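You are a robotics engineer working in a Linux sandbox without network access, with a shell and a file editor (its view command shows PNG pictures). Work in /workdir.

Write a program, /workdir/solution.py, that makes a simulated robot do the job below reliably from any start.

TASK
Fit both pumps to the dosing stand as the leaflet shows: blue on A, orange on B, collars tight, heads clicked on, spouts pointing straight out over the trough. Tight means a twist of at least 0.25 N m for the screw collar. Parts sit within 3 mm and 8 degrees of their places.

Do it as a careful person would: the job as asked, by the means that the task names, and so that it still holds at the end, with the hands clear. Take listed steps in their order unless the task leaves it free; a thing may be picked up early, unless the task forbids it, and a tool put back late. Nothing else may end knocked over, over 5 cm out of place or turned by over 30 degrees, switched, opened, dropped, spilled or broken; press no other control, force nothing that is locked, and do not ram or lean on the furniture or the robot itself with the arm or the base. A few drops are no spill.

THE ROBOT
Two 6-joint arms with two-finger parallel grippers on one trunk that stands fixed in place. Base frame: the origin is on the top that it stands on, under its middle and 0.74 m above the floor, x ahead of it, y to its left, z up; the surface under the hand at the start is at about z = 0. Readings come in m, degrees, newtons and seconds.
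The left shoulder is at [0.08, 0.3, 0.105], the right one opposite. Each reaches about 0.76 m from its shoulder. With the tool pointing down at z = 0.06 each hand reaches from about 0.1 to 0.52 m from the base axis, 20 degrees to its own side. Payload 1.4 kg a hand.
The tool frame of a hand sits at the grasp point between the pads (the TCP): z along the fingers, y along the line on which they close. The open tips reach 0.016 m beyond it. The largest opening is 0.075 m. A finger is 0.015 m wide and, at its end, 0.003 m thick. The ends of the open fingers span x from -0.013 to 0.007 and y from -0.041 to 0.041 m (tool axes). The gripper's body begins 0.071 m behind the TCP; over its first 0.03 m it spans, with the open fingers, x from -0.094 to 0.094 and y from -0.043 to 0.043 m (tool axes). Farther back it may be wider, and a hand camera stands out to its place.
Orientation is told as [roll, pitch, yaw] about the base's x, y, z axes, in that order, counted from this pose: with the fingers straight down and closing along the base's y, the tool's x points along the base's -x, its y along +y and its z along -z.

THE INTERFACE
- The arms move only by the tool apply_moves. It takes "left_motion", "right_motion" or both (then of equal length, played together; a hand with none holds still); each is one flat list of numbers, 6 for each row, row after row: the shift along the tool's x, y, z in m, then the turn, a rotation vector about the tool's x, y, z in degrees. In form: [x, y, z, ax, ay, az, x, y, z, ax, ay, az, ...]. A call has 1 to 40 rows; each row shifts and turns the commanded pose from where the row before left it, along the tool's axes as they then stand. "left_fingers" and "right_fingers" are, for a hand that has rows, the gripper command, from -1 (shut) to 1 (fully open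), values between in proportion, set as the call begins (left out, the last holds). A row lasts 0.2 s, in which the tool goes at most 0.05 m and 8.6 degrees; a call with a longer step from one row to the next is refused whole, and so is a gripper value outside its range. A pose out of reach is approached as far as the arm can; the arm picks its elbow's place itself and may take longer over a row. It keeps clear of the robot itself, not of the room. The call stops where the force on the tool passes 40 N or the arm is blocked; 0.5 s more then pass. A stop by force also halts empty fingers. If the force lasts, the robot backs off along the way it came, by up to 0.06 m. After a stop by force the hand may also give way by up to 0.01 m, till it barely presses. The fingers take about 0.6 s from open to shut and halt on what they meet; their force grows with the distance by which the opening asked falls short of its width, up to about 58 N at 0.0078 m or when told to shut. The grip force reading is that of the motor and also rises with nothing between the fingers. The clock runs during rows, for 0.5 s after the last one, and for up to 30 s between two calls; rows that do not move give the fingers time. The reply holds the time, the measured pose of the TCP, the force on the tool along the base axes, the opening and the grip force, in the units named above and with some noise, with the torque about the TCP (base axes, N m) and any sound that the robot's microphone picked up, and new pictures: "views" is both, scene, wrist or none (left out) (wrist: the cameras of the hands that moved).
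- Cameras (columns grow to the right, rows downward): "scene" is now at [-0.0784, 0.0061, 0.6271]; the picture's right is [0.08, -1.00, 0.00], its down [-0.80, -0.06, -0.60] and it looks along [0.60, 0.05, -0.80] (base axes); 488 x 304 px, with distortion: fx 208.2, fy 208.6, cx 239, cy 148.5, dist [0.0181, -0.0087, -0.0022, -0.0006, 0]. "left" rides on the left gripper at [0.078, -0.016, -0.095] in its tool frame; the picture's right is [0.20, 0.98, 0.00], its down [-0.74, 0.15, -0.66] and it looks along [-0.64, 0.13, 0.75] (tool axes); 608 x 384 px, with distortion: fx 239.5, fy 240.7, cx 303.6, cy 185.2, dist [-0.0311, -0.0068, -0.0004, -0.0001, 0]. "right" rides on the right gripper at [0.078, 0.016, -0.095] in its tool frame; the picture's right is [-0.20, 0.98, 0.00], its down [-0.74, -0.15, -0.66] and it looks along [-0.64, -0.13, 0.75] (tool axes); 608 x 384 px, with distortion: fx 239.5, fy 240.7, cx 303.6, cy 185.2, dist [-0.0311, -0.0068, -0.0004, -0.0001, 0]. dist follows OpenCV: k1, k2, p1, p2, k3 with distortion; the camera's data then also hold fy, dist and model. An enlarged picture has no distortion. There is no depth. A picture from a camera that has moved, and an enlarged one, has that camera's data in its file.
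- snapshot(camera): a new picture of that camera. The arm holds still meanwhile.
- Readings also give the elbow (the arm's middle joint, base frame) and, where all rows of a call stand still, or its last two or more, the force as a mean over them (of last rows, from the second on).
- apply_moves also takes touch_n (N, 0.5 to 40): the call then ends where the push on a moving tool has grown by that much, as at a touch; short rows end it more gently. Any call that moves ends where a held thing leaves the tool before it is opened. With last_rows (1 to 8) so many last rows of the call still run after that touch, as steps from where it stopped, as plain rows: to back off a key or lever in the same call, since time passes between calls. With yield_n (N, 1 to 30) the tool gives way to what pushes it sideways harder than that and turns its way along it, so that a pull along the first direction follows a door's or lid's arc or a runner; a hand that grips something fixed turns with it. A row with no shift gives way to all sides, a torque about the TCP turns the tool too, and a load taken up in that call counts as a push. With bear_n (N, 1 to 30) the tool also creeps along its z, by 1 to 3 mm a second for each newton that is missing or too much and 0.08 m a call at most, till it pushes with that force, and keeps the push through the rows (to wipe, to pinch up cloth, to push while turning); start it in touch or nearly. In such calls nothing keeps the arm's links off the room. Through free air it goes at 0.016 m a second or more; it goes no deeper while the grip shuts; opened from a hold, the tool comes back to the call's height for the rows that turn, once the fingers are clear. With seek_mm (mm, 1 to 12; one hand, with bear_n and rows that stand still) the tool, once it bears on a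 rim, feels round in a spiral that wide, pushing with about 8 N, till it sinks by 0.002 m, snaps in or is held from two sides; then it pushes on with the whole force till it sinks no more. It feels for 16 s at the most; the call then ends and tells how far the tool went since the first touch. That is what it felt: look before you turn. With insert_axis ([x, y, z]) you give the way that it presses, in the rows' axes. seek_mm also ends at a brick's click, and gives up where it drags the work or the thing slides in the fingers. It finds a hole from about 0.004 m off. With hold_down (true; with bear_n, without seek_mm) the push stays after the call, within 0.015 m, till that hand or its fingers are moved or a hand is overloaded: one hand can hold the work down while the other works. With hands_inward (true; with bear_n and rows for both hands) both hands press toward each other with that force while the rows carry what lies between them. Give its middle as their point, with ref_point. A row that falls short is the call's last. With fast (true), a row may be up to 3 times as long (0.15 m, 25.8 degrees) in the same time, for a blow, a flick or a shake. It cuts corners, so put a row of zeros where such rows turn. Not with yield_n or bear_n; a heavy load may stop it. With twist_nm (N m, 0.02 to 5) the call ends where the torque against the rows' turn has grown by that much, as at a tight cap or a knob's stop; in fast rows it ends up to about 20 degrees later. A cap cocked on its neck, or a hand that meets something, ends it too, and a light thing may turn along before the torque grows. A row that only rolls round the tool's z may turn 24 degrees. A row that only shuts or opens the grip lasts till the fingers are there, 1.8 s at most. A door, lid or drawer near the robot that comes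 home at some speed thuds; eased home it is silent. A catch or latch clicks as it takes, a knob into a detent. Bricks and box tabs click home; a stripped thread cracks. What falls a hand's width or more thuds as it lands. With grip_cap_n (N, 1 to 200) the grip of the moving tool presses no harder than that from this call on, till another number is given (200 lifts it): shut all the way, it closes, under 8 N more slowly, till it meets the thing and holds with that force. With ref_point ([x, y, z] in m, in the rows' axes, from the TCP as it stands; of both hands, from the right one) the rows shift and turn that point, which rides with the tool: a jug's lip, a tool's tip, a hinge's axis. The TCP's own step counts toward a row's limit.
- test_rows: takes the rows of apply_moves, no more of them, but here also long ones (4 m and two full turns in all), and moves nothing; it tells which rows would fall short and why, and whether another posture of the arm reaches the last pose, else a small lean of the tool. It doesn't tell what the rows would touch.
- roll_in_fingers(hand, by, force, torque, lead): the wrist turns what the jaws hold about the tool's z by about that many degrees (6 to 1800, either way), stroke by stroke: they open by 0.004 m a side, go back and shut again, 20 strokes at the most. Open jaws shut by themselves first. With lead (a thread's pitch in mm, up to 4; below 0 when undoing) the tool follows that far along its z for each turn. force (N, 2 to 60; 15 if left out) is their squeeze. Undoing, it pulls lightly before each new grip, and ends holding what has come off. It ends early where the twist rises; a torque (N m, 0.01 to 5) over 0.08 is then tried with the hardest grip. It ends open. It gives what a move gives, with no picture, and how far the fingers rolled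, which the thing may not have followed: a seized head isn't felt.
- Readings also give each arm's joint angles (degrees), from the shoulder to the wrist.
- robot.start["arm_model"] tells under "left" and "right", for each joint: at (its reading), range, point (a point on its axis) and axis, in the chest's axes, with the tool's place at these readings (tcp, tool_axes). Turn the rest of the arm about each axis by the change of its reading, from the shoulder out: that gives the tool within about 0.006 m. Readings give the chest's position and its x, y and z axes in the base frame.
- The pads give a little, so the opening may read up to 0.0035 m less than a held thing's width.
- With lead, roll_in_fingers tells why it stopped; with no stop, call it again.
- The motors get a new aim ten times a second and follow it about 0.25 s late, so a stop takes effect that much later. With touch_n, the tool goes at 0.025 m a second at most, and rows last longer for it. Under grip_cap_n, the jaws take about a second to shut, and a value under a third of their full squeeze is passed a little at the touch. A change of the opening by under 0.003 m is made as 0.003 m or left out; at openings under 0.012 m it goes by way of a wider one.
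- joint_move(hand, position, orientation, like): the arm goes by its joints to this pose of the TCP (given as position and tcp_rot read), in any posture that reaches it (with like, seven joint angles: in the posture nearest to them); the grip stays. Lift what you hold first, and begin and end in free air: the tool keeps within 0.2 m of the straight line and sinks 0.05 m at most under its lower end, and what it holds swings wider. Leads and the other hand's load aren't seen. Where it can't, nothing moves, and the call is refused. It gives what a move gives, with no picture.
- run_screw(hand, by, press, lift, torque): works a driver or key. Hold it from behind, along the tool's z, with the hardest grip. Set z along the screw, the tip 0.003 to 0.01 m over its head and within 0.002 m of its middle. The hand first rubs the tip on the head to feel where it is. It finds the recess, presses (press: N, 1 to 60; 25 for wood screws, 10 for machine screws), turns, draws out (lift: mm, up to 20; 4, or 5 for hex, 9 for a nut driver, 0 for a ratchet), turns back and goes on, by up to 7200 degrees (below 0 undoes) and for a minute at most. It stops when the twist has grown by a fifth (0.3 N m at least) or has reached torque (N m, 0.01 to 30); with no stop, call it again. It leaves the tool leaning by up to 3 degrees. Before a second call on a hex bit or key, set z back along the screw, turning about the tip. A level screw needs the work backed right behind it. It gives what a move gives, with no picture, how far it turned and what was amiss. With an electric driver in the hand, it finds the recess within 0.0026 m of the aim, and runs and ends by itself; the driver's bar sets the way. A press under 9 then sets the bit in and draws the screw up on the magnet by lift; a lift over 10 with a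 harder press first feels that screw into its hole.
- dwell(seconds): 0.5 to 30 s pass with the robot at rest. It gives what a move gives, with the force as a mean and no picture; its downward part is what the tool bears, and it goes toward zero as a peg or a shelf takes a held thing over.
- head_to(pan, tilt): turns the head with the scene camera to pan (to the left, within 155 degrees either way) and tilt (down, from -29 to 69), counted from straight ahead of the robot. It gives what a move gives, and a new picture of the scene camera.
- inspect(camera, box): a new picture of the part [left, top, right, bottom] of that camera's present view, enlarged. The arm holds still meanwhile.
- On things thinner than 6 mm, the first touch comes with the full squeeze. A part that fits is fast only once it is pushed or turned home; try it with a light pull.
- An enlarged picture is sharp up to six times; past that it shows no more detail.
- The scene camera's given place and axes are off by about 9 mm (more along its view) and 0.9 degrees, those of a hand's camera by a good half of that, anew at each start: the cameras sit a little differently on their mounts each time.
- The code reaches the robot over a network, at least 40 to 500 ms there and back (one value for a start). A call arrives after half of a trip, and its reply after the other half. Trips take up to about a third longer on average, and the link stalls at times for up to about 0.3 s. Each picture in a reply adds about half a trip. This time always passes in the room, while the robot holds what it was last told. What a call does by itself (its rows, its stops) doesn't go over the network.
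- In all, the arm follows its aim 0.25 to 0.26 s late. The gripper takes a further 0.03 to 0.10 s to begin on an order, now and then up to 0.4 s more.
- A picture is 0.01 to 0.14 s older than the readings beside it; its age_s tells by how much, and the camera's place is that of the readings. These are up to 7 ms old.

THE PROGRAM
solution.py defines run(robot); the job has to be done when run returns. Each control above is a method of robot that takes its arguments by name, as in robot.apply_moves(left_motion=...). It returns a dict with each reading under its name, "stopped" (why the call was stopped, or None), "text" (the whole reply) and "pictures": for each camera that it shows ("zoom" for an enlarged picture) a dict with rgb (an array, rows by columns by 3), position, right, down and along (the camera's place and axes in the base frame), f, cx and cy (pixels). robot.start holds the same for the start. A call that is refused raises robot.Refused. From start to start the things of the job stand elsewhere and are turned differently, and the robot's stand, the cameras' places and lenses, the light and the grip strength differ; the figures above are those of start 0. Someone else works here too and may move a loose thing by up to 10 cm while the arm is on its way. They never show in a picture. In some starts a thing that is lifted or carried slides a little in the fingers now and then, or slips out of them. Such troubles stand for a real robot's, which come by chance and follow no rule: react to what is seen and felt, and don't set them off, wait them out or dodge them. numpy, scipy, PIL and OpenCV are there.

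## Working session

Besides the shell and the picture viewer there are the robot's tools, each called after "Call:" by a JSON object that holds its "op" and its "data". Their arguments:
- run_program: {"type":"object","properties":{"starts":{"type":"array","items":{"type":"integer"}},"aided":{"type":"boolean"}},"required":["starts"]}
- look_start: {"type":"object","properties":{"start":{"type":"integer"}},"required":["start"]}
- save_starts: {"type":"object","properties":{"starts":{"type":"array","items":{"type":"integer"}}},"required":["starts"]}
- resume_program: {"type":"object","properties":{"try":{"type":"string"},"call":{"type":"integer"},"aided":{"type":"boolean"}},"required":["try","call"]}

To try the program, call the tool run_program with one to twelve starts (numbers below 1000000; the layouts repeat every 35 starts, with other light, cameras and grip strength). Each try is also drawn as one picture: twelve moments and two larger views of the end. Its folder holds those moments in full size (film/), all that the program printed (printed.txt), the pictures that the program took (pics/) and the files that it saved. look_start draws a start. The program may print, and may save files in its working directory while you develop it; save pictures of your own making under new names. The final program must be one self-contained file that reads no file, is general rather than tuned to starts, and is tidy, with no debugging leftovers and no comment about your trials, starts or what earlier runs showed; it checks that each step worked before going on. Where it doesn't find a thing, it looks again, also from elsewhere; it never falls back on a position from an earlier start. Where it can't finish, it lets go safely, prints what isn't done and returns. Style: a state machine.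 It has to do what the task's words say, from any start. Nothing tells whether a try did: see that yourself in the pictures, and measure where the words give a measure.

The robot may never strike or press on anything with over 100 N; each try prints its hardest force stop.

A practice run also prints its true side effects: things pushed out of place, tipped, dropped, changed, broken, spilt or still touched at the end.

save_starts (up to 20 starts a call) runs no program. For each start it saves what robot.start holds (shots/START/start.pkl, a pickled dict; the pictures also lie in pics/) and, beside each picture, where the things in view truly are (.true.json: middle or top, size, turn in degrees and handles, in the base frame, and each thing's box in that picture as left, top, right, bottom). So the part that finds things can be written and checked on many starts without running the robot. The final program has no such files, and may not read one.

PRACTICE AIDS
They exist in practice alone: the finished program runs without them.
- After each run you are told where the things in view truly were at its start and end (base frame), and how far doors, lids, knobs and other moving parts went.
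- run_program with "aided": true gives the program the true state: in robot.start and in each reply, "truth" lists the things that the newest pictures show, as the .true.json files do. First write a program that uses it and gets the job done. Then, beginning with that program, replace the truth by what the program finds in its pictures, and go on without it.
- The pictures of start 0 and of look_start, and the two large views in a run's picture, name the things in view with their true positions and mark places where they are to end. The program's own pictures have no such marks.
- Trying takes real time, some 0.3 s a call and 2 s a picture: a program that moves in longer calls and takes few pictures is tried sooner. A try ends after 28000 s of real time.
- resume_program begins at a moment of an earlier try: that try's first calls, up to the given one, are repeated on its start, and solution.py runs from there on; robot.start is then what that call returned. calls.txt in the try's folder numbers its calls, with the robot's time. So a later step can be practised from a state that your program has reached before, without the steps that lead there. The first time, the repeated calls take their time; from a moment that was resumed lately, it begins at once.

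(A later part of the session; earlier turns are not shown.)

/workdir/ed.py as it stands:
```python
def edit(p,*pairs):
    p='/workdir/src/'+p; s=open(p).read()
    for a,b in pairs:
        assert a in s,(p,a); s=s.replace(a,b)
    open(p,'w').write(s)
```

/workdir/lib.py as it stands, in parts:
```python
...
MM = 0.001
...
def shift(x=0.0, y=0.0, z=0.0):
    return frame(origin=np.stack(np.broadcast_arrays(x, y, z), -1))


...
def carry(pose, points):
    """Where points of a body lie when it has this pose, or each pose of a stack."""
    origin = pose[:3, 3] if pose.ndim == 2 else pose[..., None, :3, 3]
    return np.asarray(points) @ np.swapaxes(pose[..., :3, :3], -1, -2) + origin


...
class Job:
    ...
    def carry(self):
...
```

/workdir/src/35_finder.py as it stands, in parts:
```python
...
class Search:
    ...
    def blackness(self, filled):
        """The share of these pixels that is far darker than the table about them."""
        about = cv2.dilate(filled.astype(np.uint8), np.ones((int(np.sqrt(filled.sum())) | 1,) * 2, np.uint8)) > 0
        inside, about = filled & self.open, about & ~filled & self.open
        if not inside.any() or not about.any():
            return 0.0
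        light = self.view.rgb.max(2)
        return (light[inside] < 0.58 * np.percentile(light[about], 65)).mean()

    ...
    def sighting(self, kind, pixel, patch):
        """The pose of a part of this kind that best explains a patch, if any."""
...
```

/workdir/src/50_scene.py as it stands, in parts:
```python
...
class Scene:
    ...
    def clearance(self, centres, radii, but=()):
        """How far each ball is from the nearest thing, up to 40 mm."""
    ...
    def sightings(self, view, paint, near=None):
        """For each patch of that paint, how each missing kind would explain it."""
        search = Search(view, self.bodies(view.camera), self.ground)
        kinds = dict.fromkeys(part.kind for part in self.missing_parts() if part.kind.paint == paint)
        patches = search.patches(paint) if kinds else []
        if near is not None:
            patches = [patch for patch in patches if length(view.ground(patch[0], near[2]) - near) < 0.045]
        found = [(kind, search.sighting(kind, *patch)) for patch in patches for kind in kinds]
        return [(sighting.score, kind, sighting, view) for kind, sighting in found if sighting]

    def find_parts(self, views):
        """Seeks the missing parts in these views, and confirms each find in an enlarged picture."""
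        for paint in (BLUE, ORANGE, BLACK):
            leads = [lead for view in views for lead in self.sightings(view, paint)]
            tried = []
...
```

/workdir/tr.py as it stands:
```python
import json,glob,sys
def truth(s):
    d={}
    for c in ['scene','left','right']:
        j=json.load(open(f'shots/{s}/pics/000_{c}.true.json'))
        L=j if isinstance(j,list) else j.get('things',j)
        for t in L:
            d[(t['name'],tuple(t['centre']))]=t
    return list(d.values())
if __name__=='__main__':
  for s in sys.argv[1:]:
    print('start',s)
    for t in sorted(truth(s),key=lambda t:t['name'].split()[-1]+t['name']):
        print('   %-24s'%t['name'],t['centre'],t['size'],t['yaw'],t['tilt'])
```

```bash
cd /workdir && cat src/60_planner.py; cat x18.py; cat off.py
```

```text
# ---------------------------------------------------------------- choosing grips and ways

PAD = np.array([-3, 0, 8]) * MM    # The point of the tool that a part's axis is to pass through.
TIP = np.array([0, 0, 14.5]) * MM
SLACK = 10 * MM                    # How much wider than a part the jaws stand while they pass it.
HOVER = 45 * MM
COLLAR_WIDTH = 47.4 * MM
EASY_UP = tool_pose(np.zeros(3), 0.0, 15 * DEG)[2, :3]    # What points up, in the axes of a tool at ease.


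class Grips:
    """All ways to hold a part by one of its cylinders: poses of the tool on the part, by lean and azimuth."""

    LEANS = np.arange(-176, 177, 8) * DEG
    AZIMUTHS = np.arange(0, 360, 10) * DEG

    def __init__(self, middle, width, best_lean, cost=0.0, for_fitting=True):
        self.middle, self.width, self.for_fitting = middle, width * MM, for_fitting
        self.tools = middle @ tool_pose(np.zeros(3), self.AZIMUTHS, self.LEANS[:, None]) @ frame(origin=-PAD)
        leans = self.LEANS[:, None] + 0 * self.AZIMUTHS
        self.costs = cost + np.minimum(((np.abs(leans) / DEG - best_lean) / 36) ** 2, 3) + 0.7 * (leans < 0)


@functools.cache
def grips_of(kind):
    if kind.name == 'barrel':
        return [Grips(shift(z=28 * MM), 14.8, 60), Grips(shift(z=41 * MM), 14.8, 60, 0.4),
                Grips(shift(z=17 * MM), 14.8, 60, 0.4), Grips(shift(z=-24 * MM), 23, 80, 0.4, False),
                Grips(shift(z=-66 * MM), 7.5, 80, 2.0, False)]
    if kind.name == 'collar':
        return [Grips(shift(z=15 * MM), 47.4, 24), Grips(shift(z=6 * MM), 47.4, 24, 0.0, False)]
    if kind.name == 'ring':
        return [Grips(shift(z=max(kind.height - 8.5 * MM, 13.8 * MM)), 26, 24)]
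    return [Grips(shift(z=20 * MM), 36, 24), Grips(shift(z=27 * MM), 36, 50, 0.5, False),
            Grips(shift(z=6 * MM), 29.5, 70, 0.5, False), Grips(shift(z=1 * MM), 29.5, 70, 1.0, False),
            Grips(shift(30 * MM, 0, 17 * MM) @ spin(EY, 92 * DEG), 9.2, 90, 1.0, False)]


def postures_of(part):
    """The poses that a part may equally be said to have; a round one gets its x in a vertical plane."""
    pose = part.pose
    if not part.kind.round:
        return [pose]
    pose = pose @ spin(EZ, heading(pose[2]))
    flipped = pose @ shift(z=part.kind.height) @ spin(EX, np.pi)
    return [p for p in (pose, flipped) if p[2, 2] > -0.5] if part.kind.name == 'ring' else [pose]


def backed_off(tools, distance):
    """Tool poses moved as straight up as the open jaws allow."""
    closing = tools[..., :3, 1]
    return frame(origin=unit(EZ - closing * closing[..., 2:]) * distance) @ tools


def shoving_poses(part, way):
    """Tool poses in which the shut fingertips, behind a part or in its hole, are about to push it that way."""
    azimuth, roll, lean = grid(Grips.AZIMUTHS, np.arange(-20, 21, 10) * DEG, np.arange(-40, 61, 10) * DEG).T
    turns = spin(EZ, azimuth) @ spin(EX, roll) @ tool_pose(np.zeros(3), 0.0, lean) @ frame(origin=-TIP)
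    middle = carry(part.pose, part.kind.anchor)
    spread = part.corners - middle
    behind = way * ((spread @ way).min() - 8 * MM) + EZ * (spread[:, 2].min() + 8 * MM)
    inside = EZ * (spread[:, 2].max() - 2 * MM)
    tools = np.vstack([frame(origin=middle + offset) @ turns for offset in (behind, inside)])
    surface, balls = KDTree(carry(part.pose, part.kind.shape.points)), jaw_balls(0.0)
    before, after = ((surface.query(carry(tools, balls[:, :3]) + way * distance, distance_upper_bound=0.012)[0]
                      - balls[:, 3]).min(1) for distance in (0, 7 * MM))
    return tools[(before > MM) & (after < 0)]


def ways_up(kind):
    """For each way in which a part may be set down, the directions in it that can then point up."""
    if kind.name == 'head':
        return [rest[2:] for rest, _, _ in kind.rests[:3]]
    rolls = spin(EZ, Grips.AZIMUTHS)[:, :3, :3]
    if kind.name == 'barrel':
        return [rolls @ kind.rests[0][0][2]]
    return [EZ[None], -EZ[None] if kind.name == 'ring' else rolls @ EX]


class Plan:
    """Which arm takes a part that has this pose, or else shoves it, and the tool's pose on the part."""

    def __init__(self, cost, arm, pose, grips, tool, shove=None):
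        self.cost, self.arm, self.pose, self.grips, self.tool, self.shove = cost, arm, pose, grips, tool, shove
        self.opening = grips.width + SLACK if grips else 0.0


def cheapest(plans):
    return min((plan for plan in plans if np.isfinite(plan.cost)), key=lambda plan: plan.cost, default=None)


class Planner:
    def __init__(self, scene):
        self.scene = scene
        self.shunned = {arm: np.zeros((0, 6)) for arm in scene.arms}

    def shun(self, arm):
        """Has later plans keep away from the posture in which the arm has just failed."""
        self.shunned[arm] = np.vstack([self.shunned[arm], arm.joints])

    def rate(self, arm, ways, opening, but=()):
        """The cost of passing through a few tool poses (first axis), for many choices; endless if impossible."""
        choices = ways.shape[1:-2]
        ways = ways.reshape(len(ways), -1, 4, 4)
        costs = np.full(ways.shape[1], np.inf)
        postures = arm.postures(ways)
        room = joint_room(postures).min(0) / DEG
        able = np.flatnonzero((room > 2.5) & (ways[..., 2, 2].max(0) < 0.3))
        if len(able):
            centres, radii = arm.balls(postures[:, able], opening)
            wanted = np.minimum(1.1 * MM + 1.1 * radii, 14 * MM)
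            share = np.minimum(self.scene.clearance(centres, radii, but) / wanted, 1).min(0)
            reach = length(ways[0, able, :2, 3] - arm.mounting[:2, 3])
            cost = (6 * (1 - share.min(1)) ** 2 + 0.5 * ((1 - share) ** 2).sum(1)
                    + (np.maximum(12 - room[able], 0) / 6) ** 2 + (np.maximum(reach - 0.35, 0) / 0.2) ** 2
                    + 0.25 * postures[0, able, 4] ** 2 + 0.05 * postures[0, able, 5] ** 2
                    + np.exp(-(length(postures[0, able, None] - self.shunned[arm]) / 0.5) ** 2).sum(1))
            costs[able] = np.where(share.min(1) > 0.25, cost, np.inf)
        return costs.reshape(choices)

    def rate_picks(self, arm, part, pose, grips, wanted):
        """The cost of each wanted grip on a part that lies so."""
        tools = grips.tools[wanted]
        balls = jaw_balls(grips.width + 1.5 * MM)
        gaps = [block.distance(np.eye(4), carry(tools, balls[:, :3])) - balls[:, 3] for block in part.kind.blocks]
        wanted = wanted.copy()
        wanted[wanted] = (np.min(gaps, (0, 2)) > 0) & (np.abs((pose @ tools)[:, 2, 1]) < 0.66)
        tools = pose @ grips.tools[wanted]
        costs = np.full(wanted.shape, np.inf)
        if len(tools):
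            with part.supposed(pose):
                ways = np.array([backed_off(tools, distance) for distance in (0, 15 * MM, HOVER)])
                costs[wanted] = self.rate(arm, ways, grips.width + SLACK) + 3 * tools[:, 2, 1] ** 2
        return costs + grips.costs

    def rate_seating(self, arm, part, tools, step, opening):
        """The cost of bringing a part down to its seat, which these tool poses have it in."""
        ways = np.array([shift(z=height) @ tools for height in np.linspace(0, step.entry + 10 * MM, 4)])
        return self.rate(arm, ways, opening, [part])

    def seatings(self, part, step):
        """For each arm and set of grips, what fitting the part costs with each grip."""
        result = []
        for arm, grips in itertools.product(self.scene.arms, grips_of(part.kind)):
            if grips.for_fitting:
                costs = self.rate_seating(arm, part, step.seat @ grips.tools, step, grips.width + SLACK)
                if part.kind.round:
                    costs = costs.min(1, keepdims=True) + np.zeros(costs.shape)
                result.append((arm, grips, costs))
        return result

    def direct(self, part, poses, seatings):
        """The best plan that fits a part without setting it down, if there is one."""
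        plans = []
        for (arm, grips, seating), pose in itertools.product(seatings, poses):
            if np.isfinite(seating).any():
                costs = self.rate_picks(arm, part, pose, grips, np.isfinite(seating)) + seating
                plans.append(Plan(costs.min(), arm, pose, grips, grips.tools.reshape(-1, 4, 4)[costs.argmin()]))
        return cheapest(plans)

    def picks(self, part):
        """All plans that take a part up, whether or not they can fit it."""
        plans = []
        for arm, grips, pose in itertools.product(self.scene.arms, grips_of(part.kind), postures_of(part)):
            costs = self.rate_picks(arm, part, pose, grips, np.ones(grips.costs.shape, bool))
            able = np.isfinite(costs)
            plans += [Plan(cost, arm, pose, grips, tool) for cost, tool in zip(costs[able], grips.tools[able])]
        return plans

    def layings(self, part, plan, up):
        """Where a part, so held, can be set down with that side up: cost, pose at letting go, and at rest."""
        easy = plan.tool[:3, :3] @ EASY_UP
        tilt = np.clip(angle_between(up, easy) - 25 * DEG, 0, 30 * DEG) * (abs(up[2]) > 0.9 or not part.kind.round)
        resting = frame(aligning(up, EZ))
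        held = spin(unit(np.cross(resting[:3, :3] @ easy, EZ)), tilt) @ resting
        x, y, yaw = grid(np.arange(0.14, 0.5, 0.04), np.arange(-0.52, 0.53, 0.04), np.arange(0, 360, 30) * DEG).T
        places = shift(x, y) @ spin(EZ, yaw)
        cloud = part.kind.cloud - part.kind.anchor
        footprint = carry(resting, cloud)[::len(cloud) // 20] * (1, 1, 0)
        footprint = carry(places, footprint + unit(footprint) * 12 * MM)
        ground = self.scene.ground(footprint)
        room = self.scene.clearance(footprint + EZ * (ground[..., None] + 25 * MM), 0.0, [part]).min(1)
        places = (shift(z=ground[:, 0]) @ places)[(np.ptp(ground, axis=1) == 0) & (room > 21 * MM)]
        held, resting = (places @ shift(z=-carry(pose, cloud)[:, 2].min()) @ pose @ frame(origin=-part.kind.anchor)
                         for pose in (held, resting))
        ways = np.array([backed_off(held @ plan.tool, distance) for distance in (MM, HOVER)])
        costs = (plan.cost + self.rate(plan.arm, ways, plan.grips.width + SLACK, [part]) + (tilt / (20 * DEG)) ** 2
                 + 2 * length(held[:, :2, 3] - part.pose[:2, 3]))
        return [(costs[k], plan, held[k], resting[k]) for k in np.flatnonzero(np.isfinite(costs))]

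    def aside(self, part, plans, seatings):
        """Of these plans, the best for setting a part down where it can be taken better: cost, plan and poses."""
        layings = []
        for arm, ups in itertools.product(self.scene.arms, ways_up(part.kind)):
            ranked = []
            for plan in plans:
                angles = angle_between(ups, plan.tool[:3, :3] @ EASY_UP)
                if plan.arm is arm and angles.min() < 85 * DEG:
                    ranked.append((plan.cost + (angles.min() / (20 * DEG)) ** 2, plan, ups[angles.argmin()]))
            for _, plan, up in sorted(ranked, key=lambda entry: entry[0])[:3]:
                layings += self.layings(part, plan, up)
        layings.sort(key=lambda laying: laying[0])
        best = (np.inf, None, None, None)
        for cost, plan, held, resting in layings[:40] + layings[40::1 + len(layings) // 120]:
            if cost + 1 < best[0]:
                onward = self.direct(part, [resting], seatings)
                cost += onward.cost if onward else 40 - 10 * resting[2, 2]
                best = min(best, (cost, plan, held, resting), key=lambda laying: laying[0])
        return best

    def shove(self, part):
        """For a part that is hemmed in, the best plan that pushes it into the open with the shut fingertips."""
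        plans = []
        for way, distance in itertools.product(circle(1.0, 0.0, 12), (22 * MM, 40 * MM)):
            moves = frame(origin=np.linspace(0, way * (distance + 3 * MM), 5))
            track = carry(moves, part.corners + EZ * 3 * MM)
            if self.scene.clearance(track, 0.0, [part]).min() < -2 * MM:
                continue
            with part.supposed(frame(origin=way * distance) @ part.pose):
                onward = min([plan.cost for plan in self.picks(part)], default=15)
            onward += 2 * (np.ptp(self.scene.ground(track[-1])) > 0)
            tools = shoving_poses(part, way)
            ways = np.array([shift(z=HOVER), shift(z=15 * MM), *moves, shift(z=15 * MM) @ moves[-1]])[:, None] @ tools
            for arm in self.scene.arms:
                plans += [Plan(cost + onward, arm, part.pose, None, inverse(part.pose) @ tool, moves[-1])
                          for cost, tool in zip(self.rate(arm, ways, 0.0, [part]), tools) if np.isfinite(cost)]
        return cheapest(plans)

    def vantage(self, arms):
        """The arm, and the pose for it, whose camera shows most of what has been seen least."""
        x, y, z, azimuth, lean = grid([0.15, 0.25, 0.35, 0.45], np.arange(-0.05, 0.5, 0.1), [0.19, 0.23],
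                                      np.arange(-150, 151, 30) * DEG, np.array([-10, 10, 25]) * DEG).T
        choices = []
        for arm in arms:
            poses = tool_pose(np.stack([x, y * arm.side, z], 1), azimuth, lean)
            poses = poses[joint_room(arm.postures(poses)) > 8 * DEG]
            postures = arm.postures(poses)
            for pose in poses[(self.gaps(arm, postures) > 35 * MM) & (np.abs(postures[:, 4]) < 30 * DEG)]:
                seen = self.scene.in_sight(arm.camera, pose @ arm.camera.local)
                choices.append((self.scene.unseen[seen].sum(), arm, pose))
        return max(choices, key=lambda choice: choice[0])[1:]

    def way_out(self, arm):
        """The pose to which a hand best withdraws from close quarters: about upward, or else backward."""
        start = arm.tool.pose
        up, back = (backed_off(start, 1.0) - start)[:3, 3], -start[:3, 2]
        ways = unit(np.vstack([EZ, up, up + circle(0.22, 0, 8), up + back, back]))
        if arm.load and self.scene.clearance(arm.load.corners, 0.0, [arm.load]).min() < -4 * MM:
            ways = ways[:1]
        poses = frame(origin=np.arange(9, 136, 9)[:, None, None] * MM * ways) @ start
        postures = arm.postures(poses)
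        able = np.minimum.accumulate(joint_room(postures)) > min(joint_room(arm.joints), 0)
        gaps = np.full(able.shape, -2 * MM)
        if able.any():
            gaps[able] = self.gaps(arm, postures[able])
        way = np.argmax(np.minimum(gaps[:5], 4 * MM).sum(0) + 2 * MM * ways[:, 2])
        count = min(able[:, way].sum(), 5 + np.argmax(gaps[4:, way] > 6 * MM))
        return poses[count - 1, way] if count else start

    def stroke(self, collar, step):
        """The arm that best turns a collar, and the tool poses of one clockwise stroke, seen from the neck."""
        grips = grips_of(collar.kind)[0]
        seat = frame(self.scene.stand.pose[:3, :3], step.seat[:3, 3])
        choices = []
        for arm in self.scene.arms:
            ways = np.array([shift(z=height) @ seat @ grips.tools for height in (0, 10 * MM, 30 * MM, 55 * MM)])
            costs = self.rate(arm, ways, COLLAR_WIDTH + SLACK, [collar]) + grips.costs
            for count in range(3, 14):
                worst = np.max([np.roll(costs, k, 1) for k in range(count + 1)], 0) + 20 / count
                lean, first = np.unravel_index(worst.argmin(), worst.shape)
                choices.append((worst.min(), arm, grips.tools[lean, first - np.arange(count + 1)]))
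        cost, arm, tools = min(choices, key=lambda choice: choice[0])
        if np.isinf(cost):
            raise Setback('neither hand can turn the collar')
        return arm, tools

    def route(self, arm, goal):
        """Postures, one for each row, that take an arm and its load clear of everything to a posture."""
        stops = [arm.joints, goal]
        for end in (arm.joints, goal):
            lifts = np.vstack([grid([0], [0], [0.03, 0.07, 0.11, 0.16]), circle(0.035, 0.015, 5), circle(0.05, 0.09, 5)])
            stops += list(arm.postures(frame(origin=lifts) @ arm.links(end)[-1]))
            stops += [end - (0, back, raised, 0, 0, 0) for back, raised in ((0.1, 0.1), (0.1, 0.3), (0.3, 0.3),
                                                                            (0.45, -0.2), (0.2, 0.7))]
            stops.append(np.array([end[0], -0.2, 1.25, 1.2, 0.5 * end[4], 0.7 * end[5]]))
        stops = stops[:2] + [stop for stop in stops[2:] if joint_room(stop) > 2 * DEG]
        if joint_room(goal) > 0:
            for berth, widening in ((15 * MM, 0.12), (5 * MM, 0.03), (2 * MM, 0.0)):
                path = self.path(arm, stops, berth, widening)
                if path:
                    return np.vstack([[*self.leg(a, b, 1.0), b] for a, b in zip(path, path[1:])])
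        raise Setback(f'the {arm.name} arm has no free way')

    def path(self, arm, stops, berth, widening):
        """The best way over these stops from the first to the second; its berth widens from what the ends have."""
        ends = np.array(stops[:2])
        places, margins = arm.links(ends)[-1][:, None, :3, 3], self.gaps(arm, ends)[:, None] - 2 * MM
        queue, done = [(0.0, 0.0, True, [0])], set()
        while queue:
            _, cost, checked, path = heapq.heappop(queue)
            here = stops[path[-1]]
            if path[-1] in done:
                continue
            if not checked:
                leg = self.leg(stops[path[-2]], here, 0.4)
                gaps = self.gaps(arm, leg)
                needed = (margins + widening * length(arm.links(leg)[-1][:, :3, 3] - places)).min(0)
                if (gaps > np.minimum(needed, berth)).all():
                    cost += effort(stops[path[-2]], here) * np.mean((np.maximum(25 - gaps / MM, 0) / 10) ** 2)
                    heapq.heappush(queue, (cost + effort(here, stops[1]), cost, True, path))
            elif path[-1] == 1:
                return [stops[k] for k in path]
            else:
                done.add(path[-1])
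                for k in set(range(len(stops))) - done:
                    further = cost + effort(here, stops[k]) + 0.5
                    heapq.heappush(queue, (further + effort(stops[k], stops[1]), further, False, path + [k]))
        return None

    @staticmethod
    def leg(start, end, stride):
        count = 1 + int(effort(start, end) / stride)
        return np.linspace(start, end, count + 1)[1:]

    def gaps(self, arm, postures):
        """For each posture, how near the arm or its load comes to anything."""
        centres, radii = arm.balls(postures, arm.opening)
        if arm.load:
            points = carry(arm.links(postures)[-1] @ arm.load.local, arm.load.kind.cloud)
            centres, radii = np.hstack([centres, points]), np.append(radii, np.zeros(points.shape[1]))
        return self.scene.clearance(centres, radii, [arm.load]).min(1)


def effort(start, end):
    """About how many rows lie between two postures."""
    step = np.abs(end - start)
    turning = length([step[0] + step[5], step[4], (end - start)[1:4].sum()])
    return max(turning / (6 * DEG), length(step * (0.45, 0.45, 0.35, 0.24, 0.17, 0.05)) / (30 * MM))
from off import *
from tr import truth
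from multiprocessing import Pool
import lib
def views(run,s):
    d=f'runs/{run}_start{s}/'; f=sorted(glob.glob(d+'k*_choose.pkl'))[0]; k=int(f.split('/k')[1][:3])
    for l in open(d+'log.txt'):
        m=re.match(r'\s+\[(\d+)\] see (\w+) f(\d+)',l)
        if m and 2<int(m[1])<=k:
            j=upgrade(Up(open(f,'rb')).load()); sc=j.scene
            cam=sc.camera if m[2]=='scene' else sc.arms[m[2]=='right'].camera
            for a in sc.arms: a.linkage.set(a.postures(tool_pose((0.14, 0.56 * a.side, 0.2), 72 * DEG * a.side, 20 * DEG)))
            v=View(pic(run,s,int(m[1])),cam)
            if cam.arm:
                R=v.told@inverse(cam.told_mount); cam.arm.take_in_pose(R,solve_joints(inverse(cam.arm.mounting)@R),.2*DEG)
            yield int(m[1]),j,v
def f(a):
    run,s=a; T=[np.array(t['centre']) for t in truth(s) if 'collar' in t['name']]; out=[]
    for n,j,v in views(run,s):
        sc=j.scene
        for c in sc.collars: c.known=False
        sc.refine(v,sc.things()); got=[]
        for score,kind,si,_ in sc.sightings(v,BLACK):
            p=carry(si.pose,kind.anchor); ok=min(length(p-t) for t in T)<.025; got.append(p)
            out.append((run,s,n,v.camera.name[0],round(v.focal[0]),ok,score,si.pose[2,2],draw(v,[(kind.shape,inverse(v.pose)@si.pose)],min(3,70*length(p-v.pose[:3,3])/v.focal[0]/.047),(130,130))))
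    return out
if __name__=='__main__':
    A=[(d.split('/')[1][:3],int(d.split('start')[1])) for d in sorted(glob.glob('runs/02[013]_start*'))]
    R=[x for r in Pool(2).map(f,A,1) for x in r]; pickle.dump(R,open('v/collars.pkl','wb'))
    for name,sel in (('close',lambda r:r[4]>520),('wide',lambda r:r[4]<=520)):
        for ok in (1,0): print(name,ok,np.histogram([r[6] for r in R if sel(r) and r[5]==ok],[0,.2,.3,.4,.5,.55,.6,.66,.7,.8,1.1])[0])
    rows=[sorted([r for r in R if r[5]],key=lambda r:r[6])[:22],sorted([r for r in R if not r[5]],key=lambda r:-r[6])[:22]]; ims=[]
    for r in rows[0]+rows[1]:
        im=cv2.resize(r[8],(130,130)); cv2.putText(im,f'{r[1]}:{r[2]}{r[3]}{r[4]} {r[6]:.2f}',(1,11),0,.4,(255,255,0)); ims.append(im)
    Image.fromarray(np.vstack([np.hstack(ims[i:i+11]) for i in range(0,44,11)])).save('v/a.png')
from dbg import *
import lib,pickle,glob,time,sys
class Up(pickle.Unpickler):
    def persistent_load(s,i): return None if i=='robot' else getattr(lib,i)
def job(run,start,k=''):
    return Up(open(sorted(glob.glob(f'/workdir/runs/{run}_start{start}/k{k}*.pkl'))[0],'rb')).load()
def lean(p): return np.arctan2(-p.tool[2,0],-p.tool[2,2])/DEG
import json,re
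from PIL import Image
def pic(run,start,n):
    d=f'/workdir/runs/{run}_start{start}/'
    calls=[int(l.split()[0]) for l in open(d+'calls.txt') if l.split()[-1] in('inspect','snapshot','head_to')]
    fs=sorted(glob.glob(d+'pics/*[a-z].json'),key=lambda f:int(f.split('/')[-1].split('_')[0])); fs=[f for f in fs if 'true' not in f and '/000_' not in f]
    assert len(fs)==len(calls),(len(fs),len(calls)); f=fs[calls.index(n)]
    d=json.load(open(f)); d['rgb']=np.array(Image.open(f[:-4]+'png').convert('RGB')); return d
def upgrade(j):
    sc=j.scene
    if hasattr(sc.room,'places'): sc.room.estimates=sc.room.places
    j.planner=Planner(sc)
    for p in (0,1): sc.rings[p].kind=ring_kind(p,RING_HEIGHTS[p]); sc.barrels[p].kind=barrel_kind(p); sc.heads[p].kind=head_kind(p)
    sc.stand.kind=stand_kind()
    return j
def chain(j,step,part,maxn=4):
    "offline: plans until direct"
    o=[]; pl=j.planner
    for _ in range(maxn):
        se=pl.seatings(part,step); d=pl.direct(part,postures_of(part),se)
        c,p,h,r=(np.inf,None,None,None) if d and d.cost<=5 else pl.aside(part,pl.picks(part),se)
        if d and d.cost<=c+2: return o+[f'D {d.arm.name[0]} {d.cost:.1f} l{lean(d):.0f}'],True
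        if p is None: return o+['NONE'],False
        o.append(f'A {p.arm.name[0]} {p.cost:.1f}/{c:.1f} x{p.grips.middle[0,3]*1000:.0f}z{p.grips.middle[2,3]*1000:.0f} l{lean(p):.0f} tilt{np.degrees(length(turn_of(inverse(h)@r))):.0f} up{r[2,2]:.1f}')
        part.local=r
    return o,False
```

```bash
cd /workdir && cat src/30_vision.py src/25_models.py; cat x17.py
```

```text
# ---------------------------------------------------------------- pictures

class View:
    """A picture with its lens. Poses that its methods take are in the camera's frame."""

    def __init__(self, picture, camera=None):
        self.camera = camera
        self.rgb = cv2.GaussianBlur(np.asarray(picture['rgb'], np.float32), (0, 0), 0.7)
        self.height, self.width = self.rgb.shape[:2]
        self.focal = np.array([picture['f'], picture.get('fy', picture['f'])], float)
        self.centre = np.array([picture['cx'], picture['cy']], float) - 0.5
        self.dist = np.asarray(picture.get('dist', np.zeros(5)), float)
        axes = np.array([picture['right'], picture['down'], picture['along']], float).T
        self.told = frame(Rotation.from_matrix(axes).as_matrix(), picture['position'])
        self.blurred = {}

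    @property
    def pose(self):
        return self.camera.pose

    def pixels(self, points):
        flat = points[..., :2] / np.maximum(points[..., 2:], 1e-3)
        if self.dist.any():
            k1, k2, p1, p2, k3 = self.dist
            x, y = np.clip(flat[..., 0], -2, 2), np.clip(flat[..., 1], -2, 2)
            r2 = np.minimum(x * x + y * y, 2.8)
            flat = flat * (1 + r2 * (k1 + r2 * (k2 + r2 * k3)))[..., None] + np.stack(
                [2 * p1 * x * y + p2 * (r2 + 2 * x * x), p1 * (r2 + 2 * y * y) + 2 * p2 * x * y], -1)
        return flat * self.focal + self.centre

    def within(self, pixels, border=0):
        return ((pixels >= border) & (pixels <= [self.width - 1 - border, self.height - 1 - border])).all(-1)

    def ground(self, pixels, z):
        """The points of the room at height z that show at these pixels."""
        rays = np.ones(pixels.shape[:-1] + (3,))
        rays[..., :2] = (pixels - self.centre) / self.focal
        for _ in range(4 * self.dist.any()):
            rays[..., :2] += (pixels - self.pixels(rays)) / self.focal
        rays = rays @ self.pose[:3, :3].T
        return self.pose[:3, 3] + rays * (z - self.pose[2, 3]) / np.minimum(rays[..., 2:], -1e-3)

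    def contrasts(self, blur):
        """For each paint, an image that is higher on that paint."""
        if blur not in self.blurred:
            logs = np.log(self.rgb + 10)
            self.blurred[blur] = cv2.GaussianBlur(logs, (0, 0), blur) @ CONTRAST.T
        return self.blurred[blur]

    def step_across(self, pixels, normals, paints, reach):
        """How clearly, up to 1, each paint ends within reach of its pixel."""
        image = self.contrasts(round(0.3 + 0.35 * reach, 1))
        sides = []
        for sign in (-1, 1):
            at = np.rint(pixels + sign * reach * normals).astype(np.int32)
            sides.append(image[np.clip(at[..., 1], 0, self.height - 1),
                               np.clip(at[..., 0], 0, self.width - 1), paints])
        return np.clip(sides[0] - sides[1], -0.3, 1.0) * self.within(pixels)

    def faces(self, shape, pose):
        """The triangles of a shape that face the camera."""
        eye = inverse(pose)[:3, 3]
        front = ((eye - shape.triangles[:, 0]) * shape.facing).sum(1) > 0
        triangles = carry(pose, shape.triangles[front])
        return triangles[triangles[:, :, 2].min(1) > 0.005]

    def cover(self, bodies, grow=0):
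        """The mask of the pixels that the bodies (shape, pose) fill."""
        mask = np.zeros((self.height, self.width), np.uint8)
        for shape, pose in bodies:
            corners = np.clip(self.pixels(self.faces(shape, pose)), -5000, 5000)
            for triangle in np.rint(corners * 16).astype(np.int32):
                cv2.fillConvexPoly(mask, triangle, 1, shift=4)
        return cv2.dilate(mask, np.ones((2 * grow + 1,) * 2, np.uint8)) > 0

    def hidden(self, points, bodies):
        """Which of the points lie behind one of the bodies (shape, pose)."""
        result = np.zeros(len(points), bool)
        depth = length(points)
        rays = points / depth[:, None]
        for shape, pose in bodies:
            middle = carry(pose, shape.middle)
            near = np.flatnonzero(~result & (length(np.cross(rays, middle)) < shape.radius)
                                  & (depth > length(middle) - shape.radius))
            if not len(near):
                continue
            a, b, c = self.faces(shape, pose).transpose(1, 0, 2)
            through = np.ones((len(near), len(a)), bool)
            for p, q in ((a, b), (b, c), (c, a)):
                through &= rays[near] @ np.cross(p, q).T <= 0
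            ray, face = np.nonzero(through)
            normal = np.cross(b - a, c - a)[face]
            hit = (normal * a[face]).sum(1) / np.minimum((normal * rays[near[ray]]).sum(1), -1e-15)
            result[near[ray[hit < depth[near[ray]] - 1.2 * MM]]] = True
        return result


class Edges:
    """The visible edge samples of one body in one view, and the picture's edges near them."""

    def __init__(self, view, shape, pose, others=(), limit=400):
        index, outline, paint = shape.edges_from(inverse(pose)[:3, 3])
        points = carry(pose, shape.points[index])
        pixels = view.pixels(points)
        along = view.pixels(points + shape.tangents[index] @ pose[:3, :3].T) - pixels
        keep = np.flatnonzero(view.within(pixels, 3) & (points[:, 2] > 0.02))
        framed = max(len(keep), 1) / max(len(index), 1)
        run = np.cumsum(length(along[keep]))
        if len(keep):
            keep = keep[np.diff(run // max(2.0, run[-1] / (2 * limit)), prepend=-1) > 0]
        keep = keep[~view.hidden(points[keep], [(shape, pose)])]
        self.expected = max(len(keep), 1) / framed
        keep = keep[~view.hidden(points[keep], others)]
        bulge = unit(shape.normals[index[keep]].sum(1)) @ pose[:3, :3].T
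        outward = view.pixels(points[keep] + bulge * MM) - pixels[keep]
        normals = unit(along[keep] @ [[0, -1], [1, 0]])
        self.normals = normals * np.where((normals * outward).sum(1) < 0, -1, 1)[:, None]
        self.view, self.index, self.points = view, index[keep], shape.points[index[keep]]
        self.pixels, self.outline, self.paint = pixels[keep], outline[keep], paint[keep]

    def probe(self, reach):
        """Finds the best edges of the picture along each sample's normal."""
        steps = np.arange(-int(reach) - 4, int(reach) + 5)
        if not len(self.points):
            self.offsets = self.scores = np.zeros((0, 1))
            return
        line = self.pixels[:, None] + steps[:, None] * self.normals[:, None]
        beside = (self.normals @ [[0, 1], [-1, 0]])[:, None]
        colours = np.mean([cv2.remap(self.view.rgb, (line + side * beside).astype(np.float32), None,
                                     cv2.INTER_LINEAR, borderMode=cv2.BORDER_REPLICATE)
                           for side in (-1.2, 0, 1.2)], 0)
        slope = length(colours[:, 3:-1] - colours[:, 1:-3])
        before, here, after = slope[:, :-2], slope[:, 1:-1], slope[:, 2:]
        logs = np.log(colours + 10)
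        change = logs[:, 1:-5] - logs[:, 5:-1]
        painted = np.clip(np.einsum('nkc,nc->nk', change, CONTRAST[self.paint]), 0, 1) ** 2
        plain = np.clip(length(change) / 0.35, 0, 1) ** 2
        score = np.where(self.outline[:, None], np.maximum(painted, 0.15 * plain), 0.4 * plain)
        score = score * ((here >= before) & (here > after))
        offset = steps[3:-3] + np.clip(0.5 * (after - before) / np.maximum(2 * here - before - after, 1e-3), -1, 1)
        best = np.argsort(-score, 1)[:, :5]
        self.offsets = np.take_along_axis(offset, best, 1)
        self.scores = np.take_along_axis(score, best, 1)

    def moved(self, pose):
        """How far along its normal each sample lies from where it was probed."""
        return ((self.view.pixels(carry(pose, self.points)) - self.pixels) * self.normals).sum(1)

    def pull(self, moved, spread):
        """The distance from each sample to the edge that it likely belongs to, and how likely."""
        gaps = self.offsets - moved[:, None]
        odds = self.scores * np.exp(-0.5 * (gaps / spread) ** 2)
        total = odds.sum(1)
        return (odds * gaps).sum(1) / (total + 1e-9), total / (total + 0.2)

    def slopes(self, pose):
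        """How each sample moves along its normal with a twist of the body."""
        points = carry(pose, self.points)
        here = self.view.pixels(points)
        pushes = np.stack([((self.view.pixels(points + 1e-5 * axis) - here) * self.normals).sum(1)
                           for axis in pose[:3, :3].T], 1) * 1e5
        return np.hstack([pushes, np.cross(self.points, pushes)])


class Fit:
    """Twists bodies (shape, pose in the camera's frame) until their edges lie on the picture's.

    prior is the covariance of all their twists; reaches are the search widths of the rounds, in pixels.
    """

    def __init__(self, view, bodies, others, prior, reaches, start=None):
        count = len(bodies)
        twists = np.zeros((count, 6)) if start is None else start.reshape(count, 6)
        firmness = inverse(prior)
        for reach in reaches:
            placed = [(shape, pose @ nudge(twist)) for (shape, pose), twist in zip(bodies, twists)]
            self.edges = [Edges(view, *placed[k], placed[:k] + placed[k + 1:] + others) for k in range(count)]
            slopes = [edges.slopes(pose) for edges, (_, pose) in zip(self.edges, placed)]
            for edges in self.edges:
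                edges.probe(reach)
            for spread in np.geomspace(reach / 2, max(reach / 6, 1.0), 8):
                information, pull = firmness.copy(), -firmness @ twists.ravel()
                self.odds = []
                for k, edges in enumerate(self.edges):
                    gaps, odds = edges.pull(edges.moved(bodies[k][1] @ nudge(twists[k])), spread)
                    # Samples of one body err together, so many of them count as fewer.
                    weighted = slopes[k].T * odds / (0.5 + len(odds) / 150) / max(spread / 2, 1.0)
                    own = slice(6 * k, 6 * k + 6)
                    information[own, own] += weighted @ slopes[k]
                    pull[own] += weighted @ gaps
                    self.odds.append(odds)
                twists = twists + np.linalg.solve(information, pull).reshape(count, 6)
        self.twists = twists.ravel()
        self.covariance = inverse(information)
        self.strain = np.sqrt(self.twists @ firmness @ self.twists)
        self.poses = [pose @ nudge(twist) for (_, pose), twist in zip(bodies, twists)]
        self.hits = np.array([(odds > 0.2).sum() for odds in self.odds])
        self.support = self.hits / np.maximum([len(odds) for odds in self.odds], 1)


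def narrowing(reach, last=4.0):
    """Search widths from this one down to the last."""
    reach = max(reach, 1.5 * last)
    return np.geomspace(reach, last, int(np.ceil(np.log2(reach / last))) + 1)


def best_fit(view, bodies, others, prior):
    """A fit whose search is as wide as the prior is vague; a wide one is tried from several starts."""
    edges = [Edges(view, *body, bodies[:k] + bodies[k + 1:] + others, 100) for k, body in enumerate(bodies)]
    slopes = block_diag(*[e.slopes(pose) for e, (_, pose) in zip(edges, bodies)])
    reach = min(2.5 * np.percentile(np.sqrt(((slopes @ prior) * slopes).sum(1)), 90), 60) if len(slopes) else 0
    fits = [Fit(view, bodies, others, prior, narrowing(reach))]
    if reach > 14:
        starts = np.random.default_rng(0).normal(size=(600, len(prior))) @ np.linalg.cholesky(prior).T
        scores = np.zeros(len(starts))
        for e, (_, pose), twists in zip(edges, bodies, starts.reshape(len(starts), -1, 1, 6).swapaxes(0, 1)):
            points = e.points[e.outline]
            pixels = view.pixels(carry(pose, points + twists[..., :3] + np.cross(twists[..., 3:], points)))
            scores += view.step_across(pixels, e.normals[e.outline], e.paint[e.outline], round(reach / 6)).sum(1)
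        fits += [Fit(view, bodies, others, prior, narrowing(reach / 2), starts[k])
                 for k in np.argsort(-scores)[:1 if fits[0].support.min() > 0.85 else 4]]
        fits += [Fit(view, bodies, others, prior, narrowing(9), start / 2) for start in starts[:10 // len(bodies) ** 2]]
    return max(fits, key=lambda fit: (np.concatenate(fit.odds) - 0.2).sum() / (len(slopes) + 1) - 0.01 * fit.strain)
# ---------------------------------------------------------------- the things of the job (sizes in mm)

BOARD_TOP = 8 * MM
NECKS = {BLUE: np.array([-56.1, 30.1, 114]) * MM, ORANGE: np.array([64.0, 30.1, 114]) * MM}
TO_TROUGH = -EY


class Kind:
    """A kind of thing: its mesh, the blocks that enclose it, and how it may come to lie.

    Each rest is a rotation, the number of headings worth trying with it, and how unusual it is.
    A part's z is its axis, pointing up when it is fitted.
    """

    def __init__(self, name, paint, shape, blocks, rests=()):
        self.name, self.paint, self.shape, self.blocks, self.rests = name, paint, shape, blocks, rests
        self.round = name in ('barrel', 'collar', 'ring')
        self.anchor = shape.points[shape.paints[:, 0] == paint].mean(0)
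        self.height = shape.corners[:, 2].max()
        self.cloud = shape.points[np.unique(np.rint(shape.points / (6 * MM)), axis=0, return_index=True)[1]]


def tipped(axis, degrees):
    return turn(axis * degrees * DEG)


def stand_kind():
    quarter = np.linspace(0, np.pi / 2, 5)
    wall = ([(9.1 * (1 - np.sin(a)), 15.3 - 9.2 * np.cos(a)) for a in quarter]
            + [(9.1 * (1 - np.cos(a)), 89.0 + 9.2 * np.sin(a)) for a in quarter])
    lofts = [(slab(120, 74.8, 0, [(0, 0), (0, 5.1)]), BLACK),
             (slab(104, 28, 0, [(0, 5), (0, 15)], (0, -41, 0)), UNSEEN)]
    blocks = [Block(120, 75, 0, 0, 6), Block(107, 30, 0, 0, 18, (0, -41, 0))]
    for paint, half in ((BLUE, 52.5), (ORANGE, 37.5)):
        at = NECKS[paint] / MM * (1, 1, 0)
        lofts += [(slab(half, 37.5, 9.2, wall, at), [UNSEEN] * 5 + [WHITE] * 6),
                  (lathe([(17.9, 98), (17.9, 113.9), (12.3, 113.9), (12.3, 98)], at), WHITE)]
        blocks += [Block(half, 37.5, 9, 0, 98, at), drum(18.5, 90, 114, at)]
    return Kind('stand', BLACK, Shape(lofts, 2.5), blocks)


def board_kind(side):
    tube, peg = (45 * side, 50, 0), (-45 * side, 60, 0)
    lofts = [(slab(94.4, 99.7, 0, [(0, 0), (0, 7)]), GREY),
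             (lathe([(16.3, 7), (16.3, 110), (12.3, 110), (12.3, 8), (0, 8)], tube), GREY),
             (lathe([(3.7, 7), (3.7, 14), (0, 14)], peg), GREY)]
    return Kind('board', GREY, Shape(lofts, 2.5),
                [Block(95, 100, 0, -20, 8), drum(16.5, 0, 110, tube), drum(4, 0, 15, peg)])


def leaflet_kind():
    slope, middle = tipped(EX, 60.3), (0, -19.5, 133.4)
    sheet = slab(211, 151.2, 0, [(0, -1), (0, 0)]) @ slope.T + middle
    return Kind('leaflet', WHITE, Shape([(sheet, WHITE)], 4), [Block(211, 152, 0, -40, 0, middle, slope)])


def barrel_kind(paint):
    profile = [(0, -96.6), (3.75, -96.6), (3.75, -52), (4.8, -52), (11.5, -40), (11.5, 0), (16.4, 0), (16.4, 3.2),
               (7.44, 3.2), (7.44, 49.8), (4.5, 49.8), (4.5, 58.8), (0, 58.8)]
    shape = Shape([(lathe(profile), [WHITE] * 5 + [paint] * 5 + [WHITE] * 2)])
    return Kind('barrel', paint, shape,
                [drum(4, -97, -50), drum(11.5, -48, 0), drum(16.5, 0, 3), drum(7.5, 0, 50), drum(4.6, 50, 59.5)],
                [(tipped(EY, 84), 48, 0), (np.eye(3), 1, 0.03)])


def collar_kind():
    profile = [(8.35, 17.8), (19, 17.8), (19, 0.5), (23.6, 0.5), (23.6, 19.5), (8.35, 19.5), (8.35, 17.8), (8.4, 17.8)]
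    return Kind('collar', BLACK, Shape([(lathe(profile), BLACK)], 1.2), [drum(24, 0, 20)],
                [(np.eye(3), 1, 0), (tipped(EY, 17), 8, 0), (tipped(EY, 180), 1, 0.04), (tipped(EY, 90), 24, 0.1)])


def ring_kind(paint, height):
    profile = [(8.3, height / 2), (8.3, 0), (12.27, 0), (12.97, 0.87), (12.97, height - 0.87), (12.27, height),
               (8.3, height), (8.3, height / 2)]
    return Kind('ring', paint, Shape([(lathe(profile), paint)], 1.0), [drum(13, 0, height)],
                [(np.eye(3), 1, 0), (tipped(EY, 30), 12, 0.02), (tipped(EY, 90), 25, 0.01)])


def head_kind(paint):
    profile = [(0, 9), (5.2, 9), (5.2, 0.2), (14.75, 0.2), (14.75, 21.3), (17.3, 23), (17.85, 24.7), (17.5, 26),
               (15.5, 27), (0, 27)]
    spout = pipe([(13, 17.8, 4.6), (63, 15.9, 4.6), (66, 13.8, 4.5), (68.6, 4.5, 4.5)])
    return Kind('head', paint, Shape([(lathe(profile), paint), (spout, paint)], 1.2),
                [drum(15, 0, 22), drum(18, 22, 27), drum(4.7, 10, 70, (0, 0, 18.3), tipped(EY, 92.3)),
                 drum(4.7, 4, 15, (68, 0, 0))],
                [(np.eye(3), 48, 0), (tipped(EX, 83), 48, 0.02), (tipped(EX, -83), 48, 0.02),
                 (tipped(EX, 180), 48, 0.05)])
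from off import *
j=job('023',13,'027'); sc=j.scene; ims=[]
for n in (7,8,16,17):
    for c in sc.collars: c.known=False
    v=View(pic('023',13,n),sc.camera); sc.refine(v,sc.things()); S=sc.sightings(v,BLACK)
    print(n,[(round(s[0],2),(s[2].pose[:3,3]*1000).round().tolist(),round(s[2].pose[2,2],1)) for s in S])
    ims.append(cv2.resize(draw(v,[(s[1].shape,inverse(v.pose)@s[2].pose) for s in S],2),(760,474)))
Image.fromarray(np.vstack([np.hstack(ims[:2]),np.hstack(ims[2:]),np.hstack([np.array(Image.open(f).resize((760,474))) for f in ('runs/023_start13/o031.jpg','runs/023_start2/o084.jpg')])])).save('v/a.png')
```

```bash
cd /workdir && sed -i "s#for d in sorted(glob.glob('runs/02\[013\]_start\*'))\]#for d in sorted(glob.glob('runs/02[013]_start*')) if os.path.isdir(d+'/pics') and glob.glob(d+'/pics/*') and glob.glob(d+'/k*_choose.pkl')]#; s/^import lib/import lib,os/" x18.py && rm -f v/a.png && time python3 x18.py
```

```text
close 1 [ 1  1  3  1  0  3  3  9 42 72]
close 0 [342  69  57  53  28  10   8   7   1   0]
wide 1 [ 0  0  2  5  3  0 29 47 64 67]
wide 0 [165  58  69  93  53  39  45   9   4   0]
real	3m12.913s
user	5m54.848s
sys	0m3.657s
```

View /workdir/v/a.png

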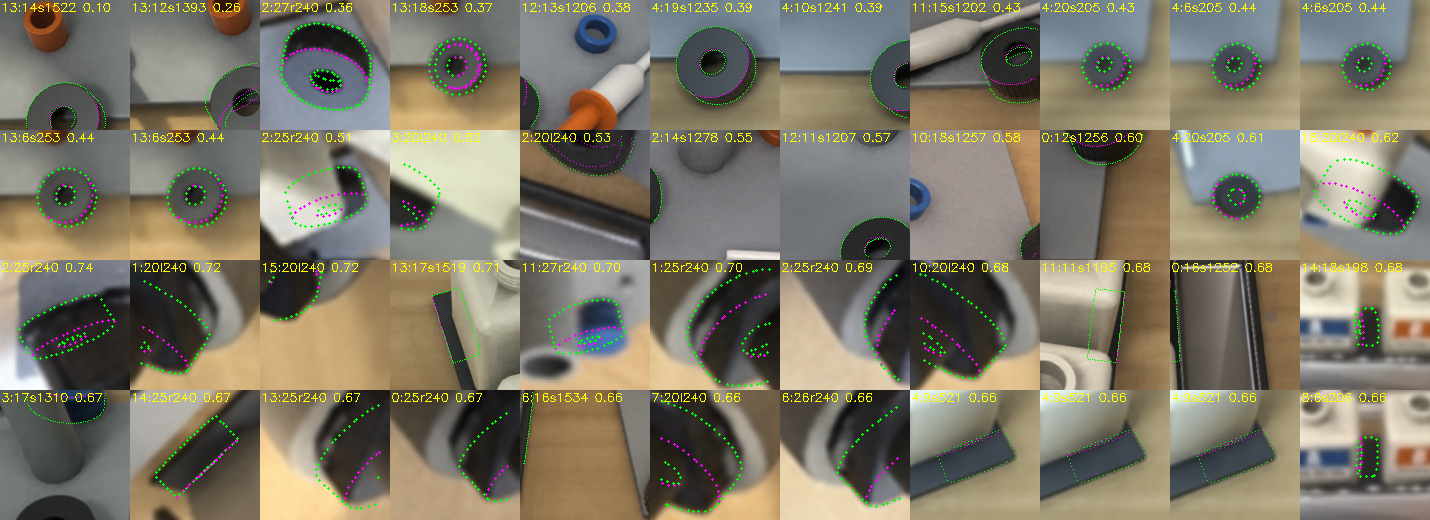

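```bash
cd /workdir && cp -r src src_old4 && python3 - <<'E'
from ed import edit
edit('35_finder.py',('''        """The share of these pixels that is far darker than the table about them."""''','''        """The share of these pixels that is darker than the table about them, even if it gleams."""'''),
('''        return (light[inside] < 0.58 * np.percentile(light[about], 65)).mean()''','''        return np.interp(light[inside] / np.percentile(light[about], 65), (0.62, 0.9), (1, 0)).mean()'''))
edit('50_scene.py',('''        return [(sighting.score, kind, sighting, view) for kind, sighting in found if sighting]''',
'''        return [(sighting.score, kind, sighting, view) for kind, sighting in found
                if sighting and self.has_room(kind, sighting.pose)]

    def has_room(self, kind, pose):
        """Whether a part can lie so, without reaching deep into something else."""
        return self.clearance(carry(shift(z=3 * MM) @ pose, kind.cloud), 0.0, self.boards).min() > -5 * MM'''))
E
python3 build.py dev.py && rm -f v/a.png && time python3 x18.py; cat src/27_robot_model.py | sed -n 60,122p
```

```text
close 1 [ 0  0  2  2  0  4  3 10 31 83]
close 0 [81 44 26  8  2  3  0  6  3  0]
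wide 1 [  0   0   1   0   1   4   2   7  84 119]
wide 0 [23 12 12 16  3  8 18 32 10  0]
    for mass, link, middle in MASSES:
        for k in range(1, link + 1):
            lever = poses[link][..., :3, :] @ (*middle, 1.0) - poses[k][..., :3, 3]
            axis = poses[k][..., :3, :3] @ JOINT_AXES[k]
            torques[..., k] += 9.8 * mass * (axis[..., 1] * lever[..., 0] - axis[..., 0] * lever[..., 1])
    return torques


def tool_pose(position, azimuth, lean):
    """The tool pointing down, then leant so that it points toward that azimuth with its camera below it."""
    return frame(origin=position) @ spin(EZ, azimuth) @ spin(EY, -np.asarray(lean)) @ TOOL_DOWN


# Sections of a finger, with the jaws shut: z, back and front x, inner and outer y.
FINGER_SECTIONS = np.array([(-66, -60, 7, 3.5, 25), (-47.2, -59.3, 7, 2.4, 21.2), (-12.3, -28, 7, 0.2, 6.8),
                            (16, -6, 5.5, 0, 2.9)])


def finger_kind(side):
    rings = [[(front, outer * side, z), (back, outer * side, z), (back, inner * side, z),
              (front, inner * side, z)][::side] for z, back, front, inner, outer in FINGER_SECTIONS]
    return Kind('finger', BLACK, Shape([(capped(np.array(rings)), [UNSEEN, UNSEEN, BLACK, BLACK, BLACK])], 0.7), [])


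def casing(*slabs):
    return Shape([(rings, UNSEEN) for rings in slabs], 50)


def finger_balls():
    """Balls (x, y, z, radius) that fill the finger on the side of positive y."""
    balls = []
    for z in (14.6, 10, 4, -3, -11, -19, -28, -38, -48, -58):
        back, front, inner, outer = (np.interp(z, FINGER_SECTIONS[:, 0], column) for column in FINGER_SECTIONS.T[1:])
        radius = (outer - inner) / 2
        back = -96 if z < -50 else back
        count = 2 + int((front - back - 2 * radius) / (6 + radius))
        balls += [(x, inner + radius, z, radius) for x in np.linspace(back + radius * 0.8, front - radius * 0.8, count)]
    return np.array(balls) * MM


FINGER_BALLS = finger_balls()
HAND_BALLS = np.vstack([grid([-78, -55, -31, -8], [-30, 0, 30], [-78], [21]),
                        grid([-44], [0], [-110, -140, -170, -200], [41]),
                        grid([20, 38, 56], [-10], [-106], [12]), [(85, -17, -103, 21)]]) * MM
LINK_BALLS = {2: grid([-60], [0], [70, 115, 160, 205, 245], [42]) * MM,
              3: np.array([(25, 0, -35, 42), (45, 0, -74, 42)]) * MM}
PALM = casing(slab(52, 60, 0, [(0, -92), (0, -58)], (-44, 0, 0)))
HAND_CASING = casing(slab(38, 38, 0, [(0, -215), (0, -90)], (-44, 0, 0)),
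                     slab(52, 32, 0, [(0, -118), (0, -88)], (48, 0, 0)))
LINK_CASINGS = {0: casing(slab(48, 58, 0, [(0, 0), (0, 145)], (10, 0, 0))),
                1: casing(slab(38, 42, 0, [(0, 0), (0, 225)]), slab(45, 62, 0, [(0, 220), (0, 310)])),
                2: casing(slab(40, 45, 0, [(0, -20), (0, 285)], (-55, 0, 0))),
                3: casing(slab(60, 42, 0, [(0, -112), (0, 35)], (25, 0, 0)))}
FOOTING = casing(*[slab(40, 106, 0, [(0, 0), (0, 8)], (60, y, 0)) for y in (-300, 300)],
                 slab(56, 56, 50, [(0, 0), (0, 20)]), slab(32, 24, 0, [(0, 0), (0, 200)], (-10, 0, 0)))
FOOTING_BLOCKS = [drum(56, 0, 25), Block(70, 35, 30, 0, 700, (-35, 0, 0)),
                  *[block for y in (-300, 300) for block in (Block(50, 115, 30, 0, 40, (60, y, 0)),
                                                             drum(68, 0, 150, (60, y, 0)))]]


def jaw_balls(opening):
    finger = FINGER_BALLS + (0, opening / 2, 0, 0)
    return np.vstack([finger, finger * (1, -1, 1, 1)])
real	3m7.680s
user	5m49.832s
sys	0m3.029s
```

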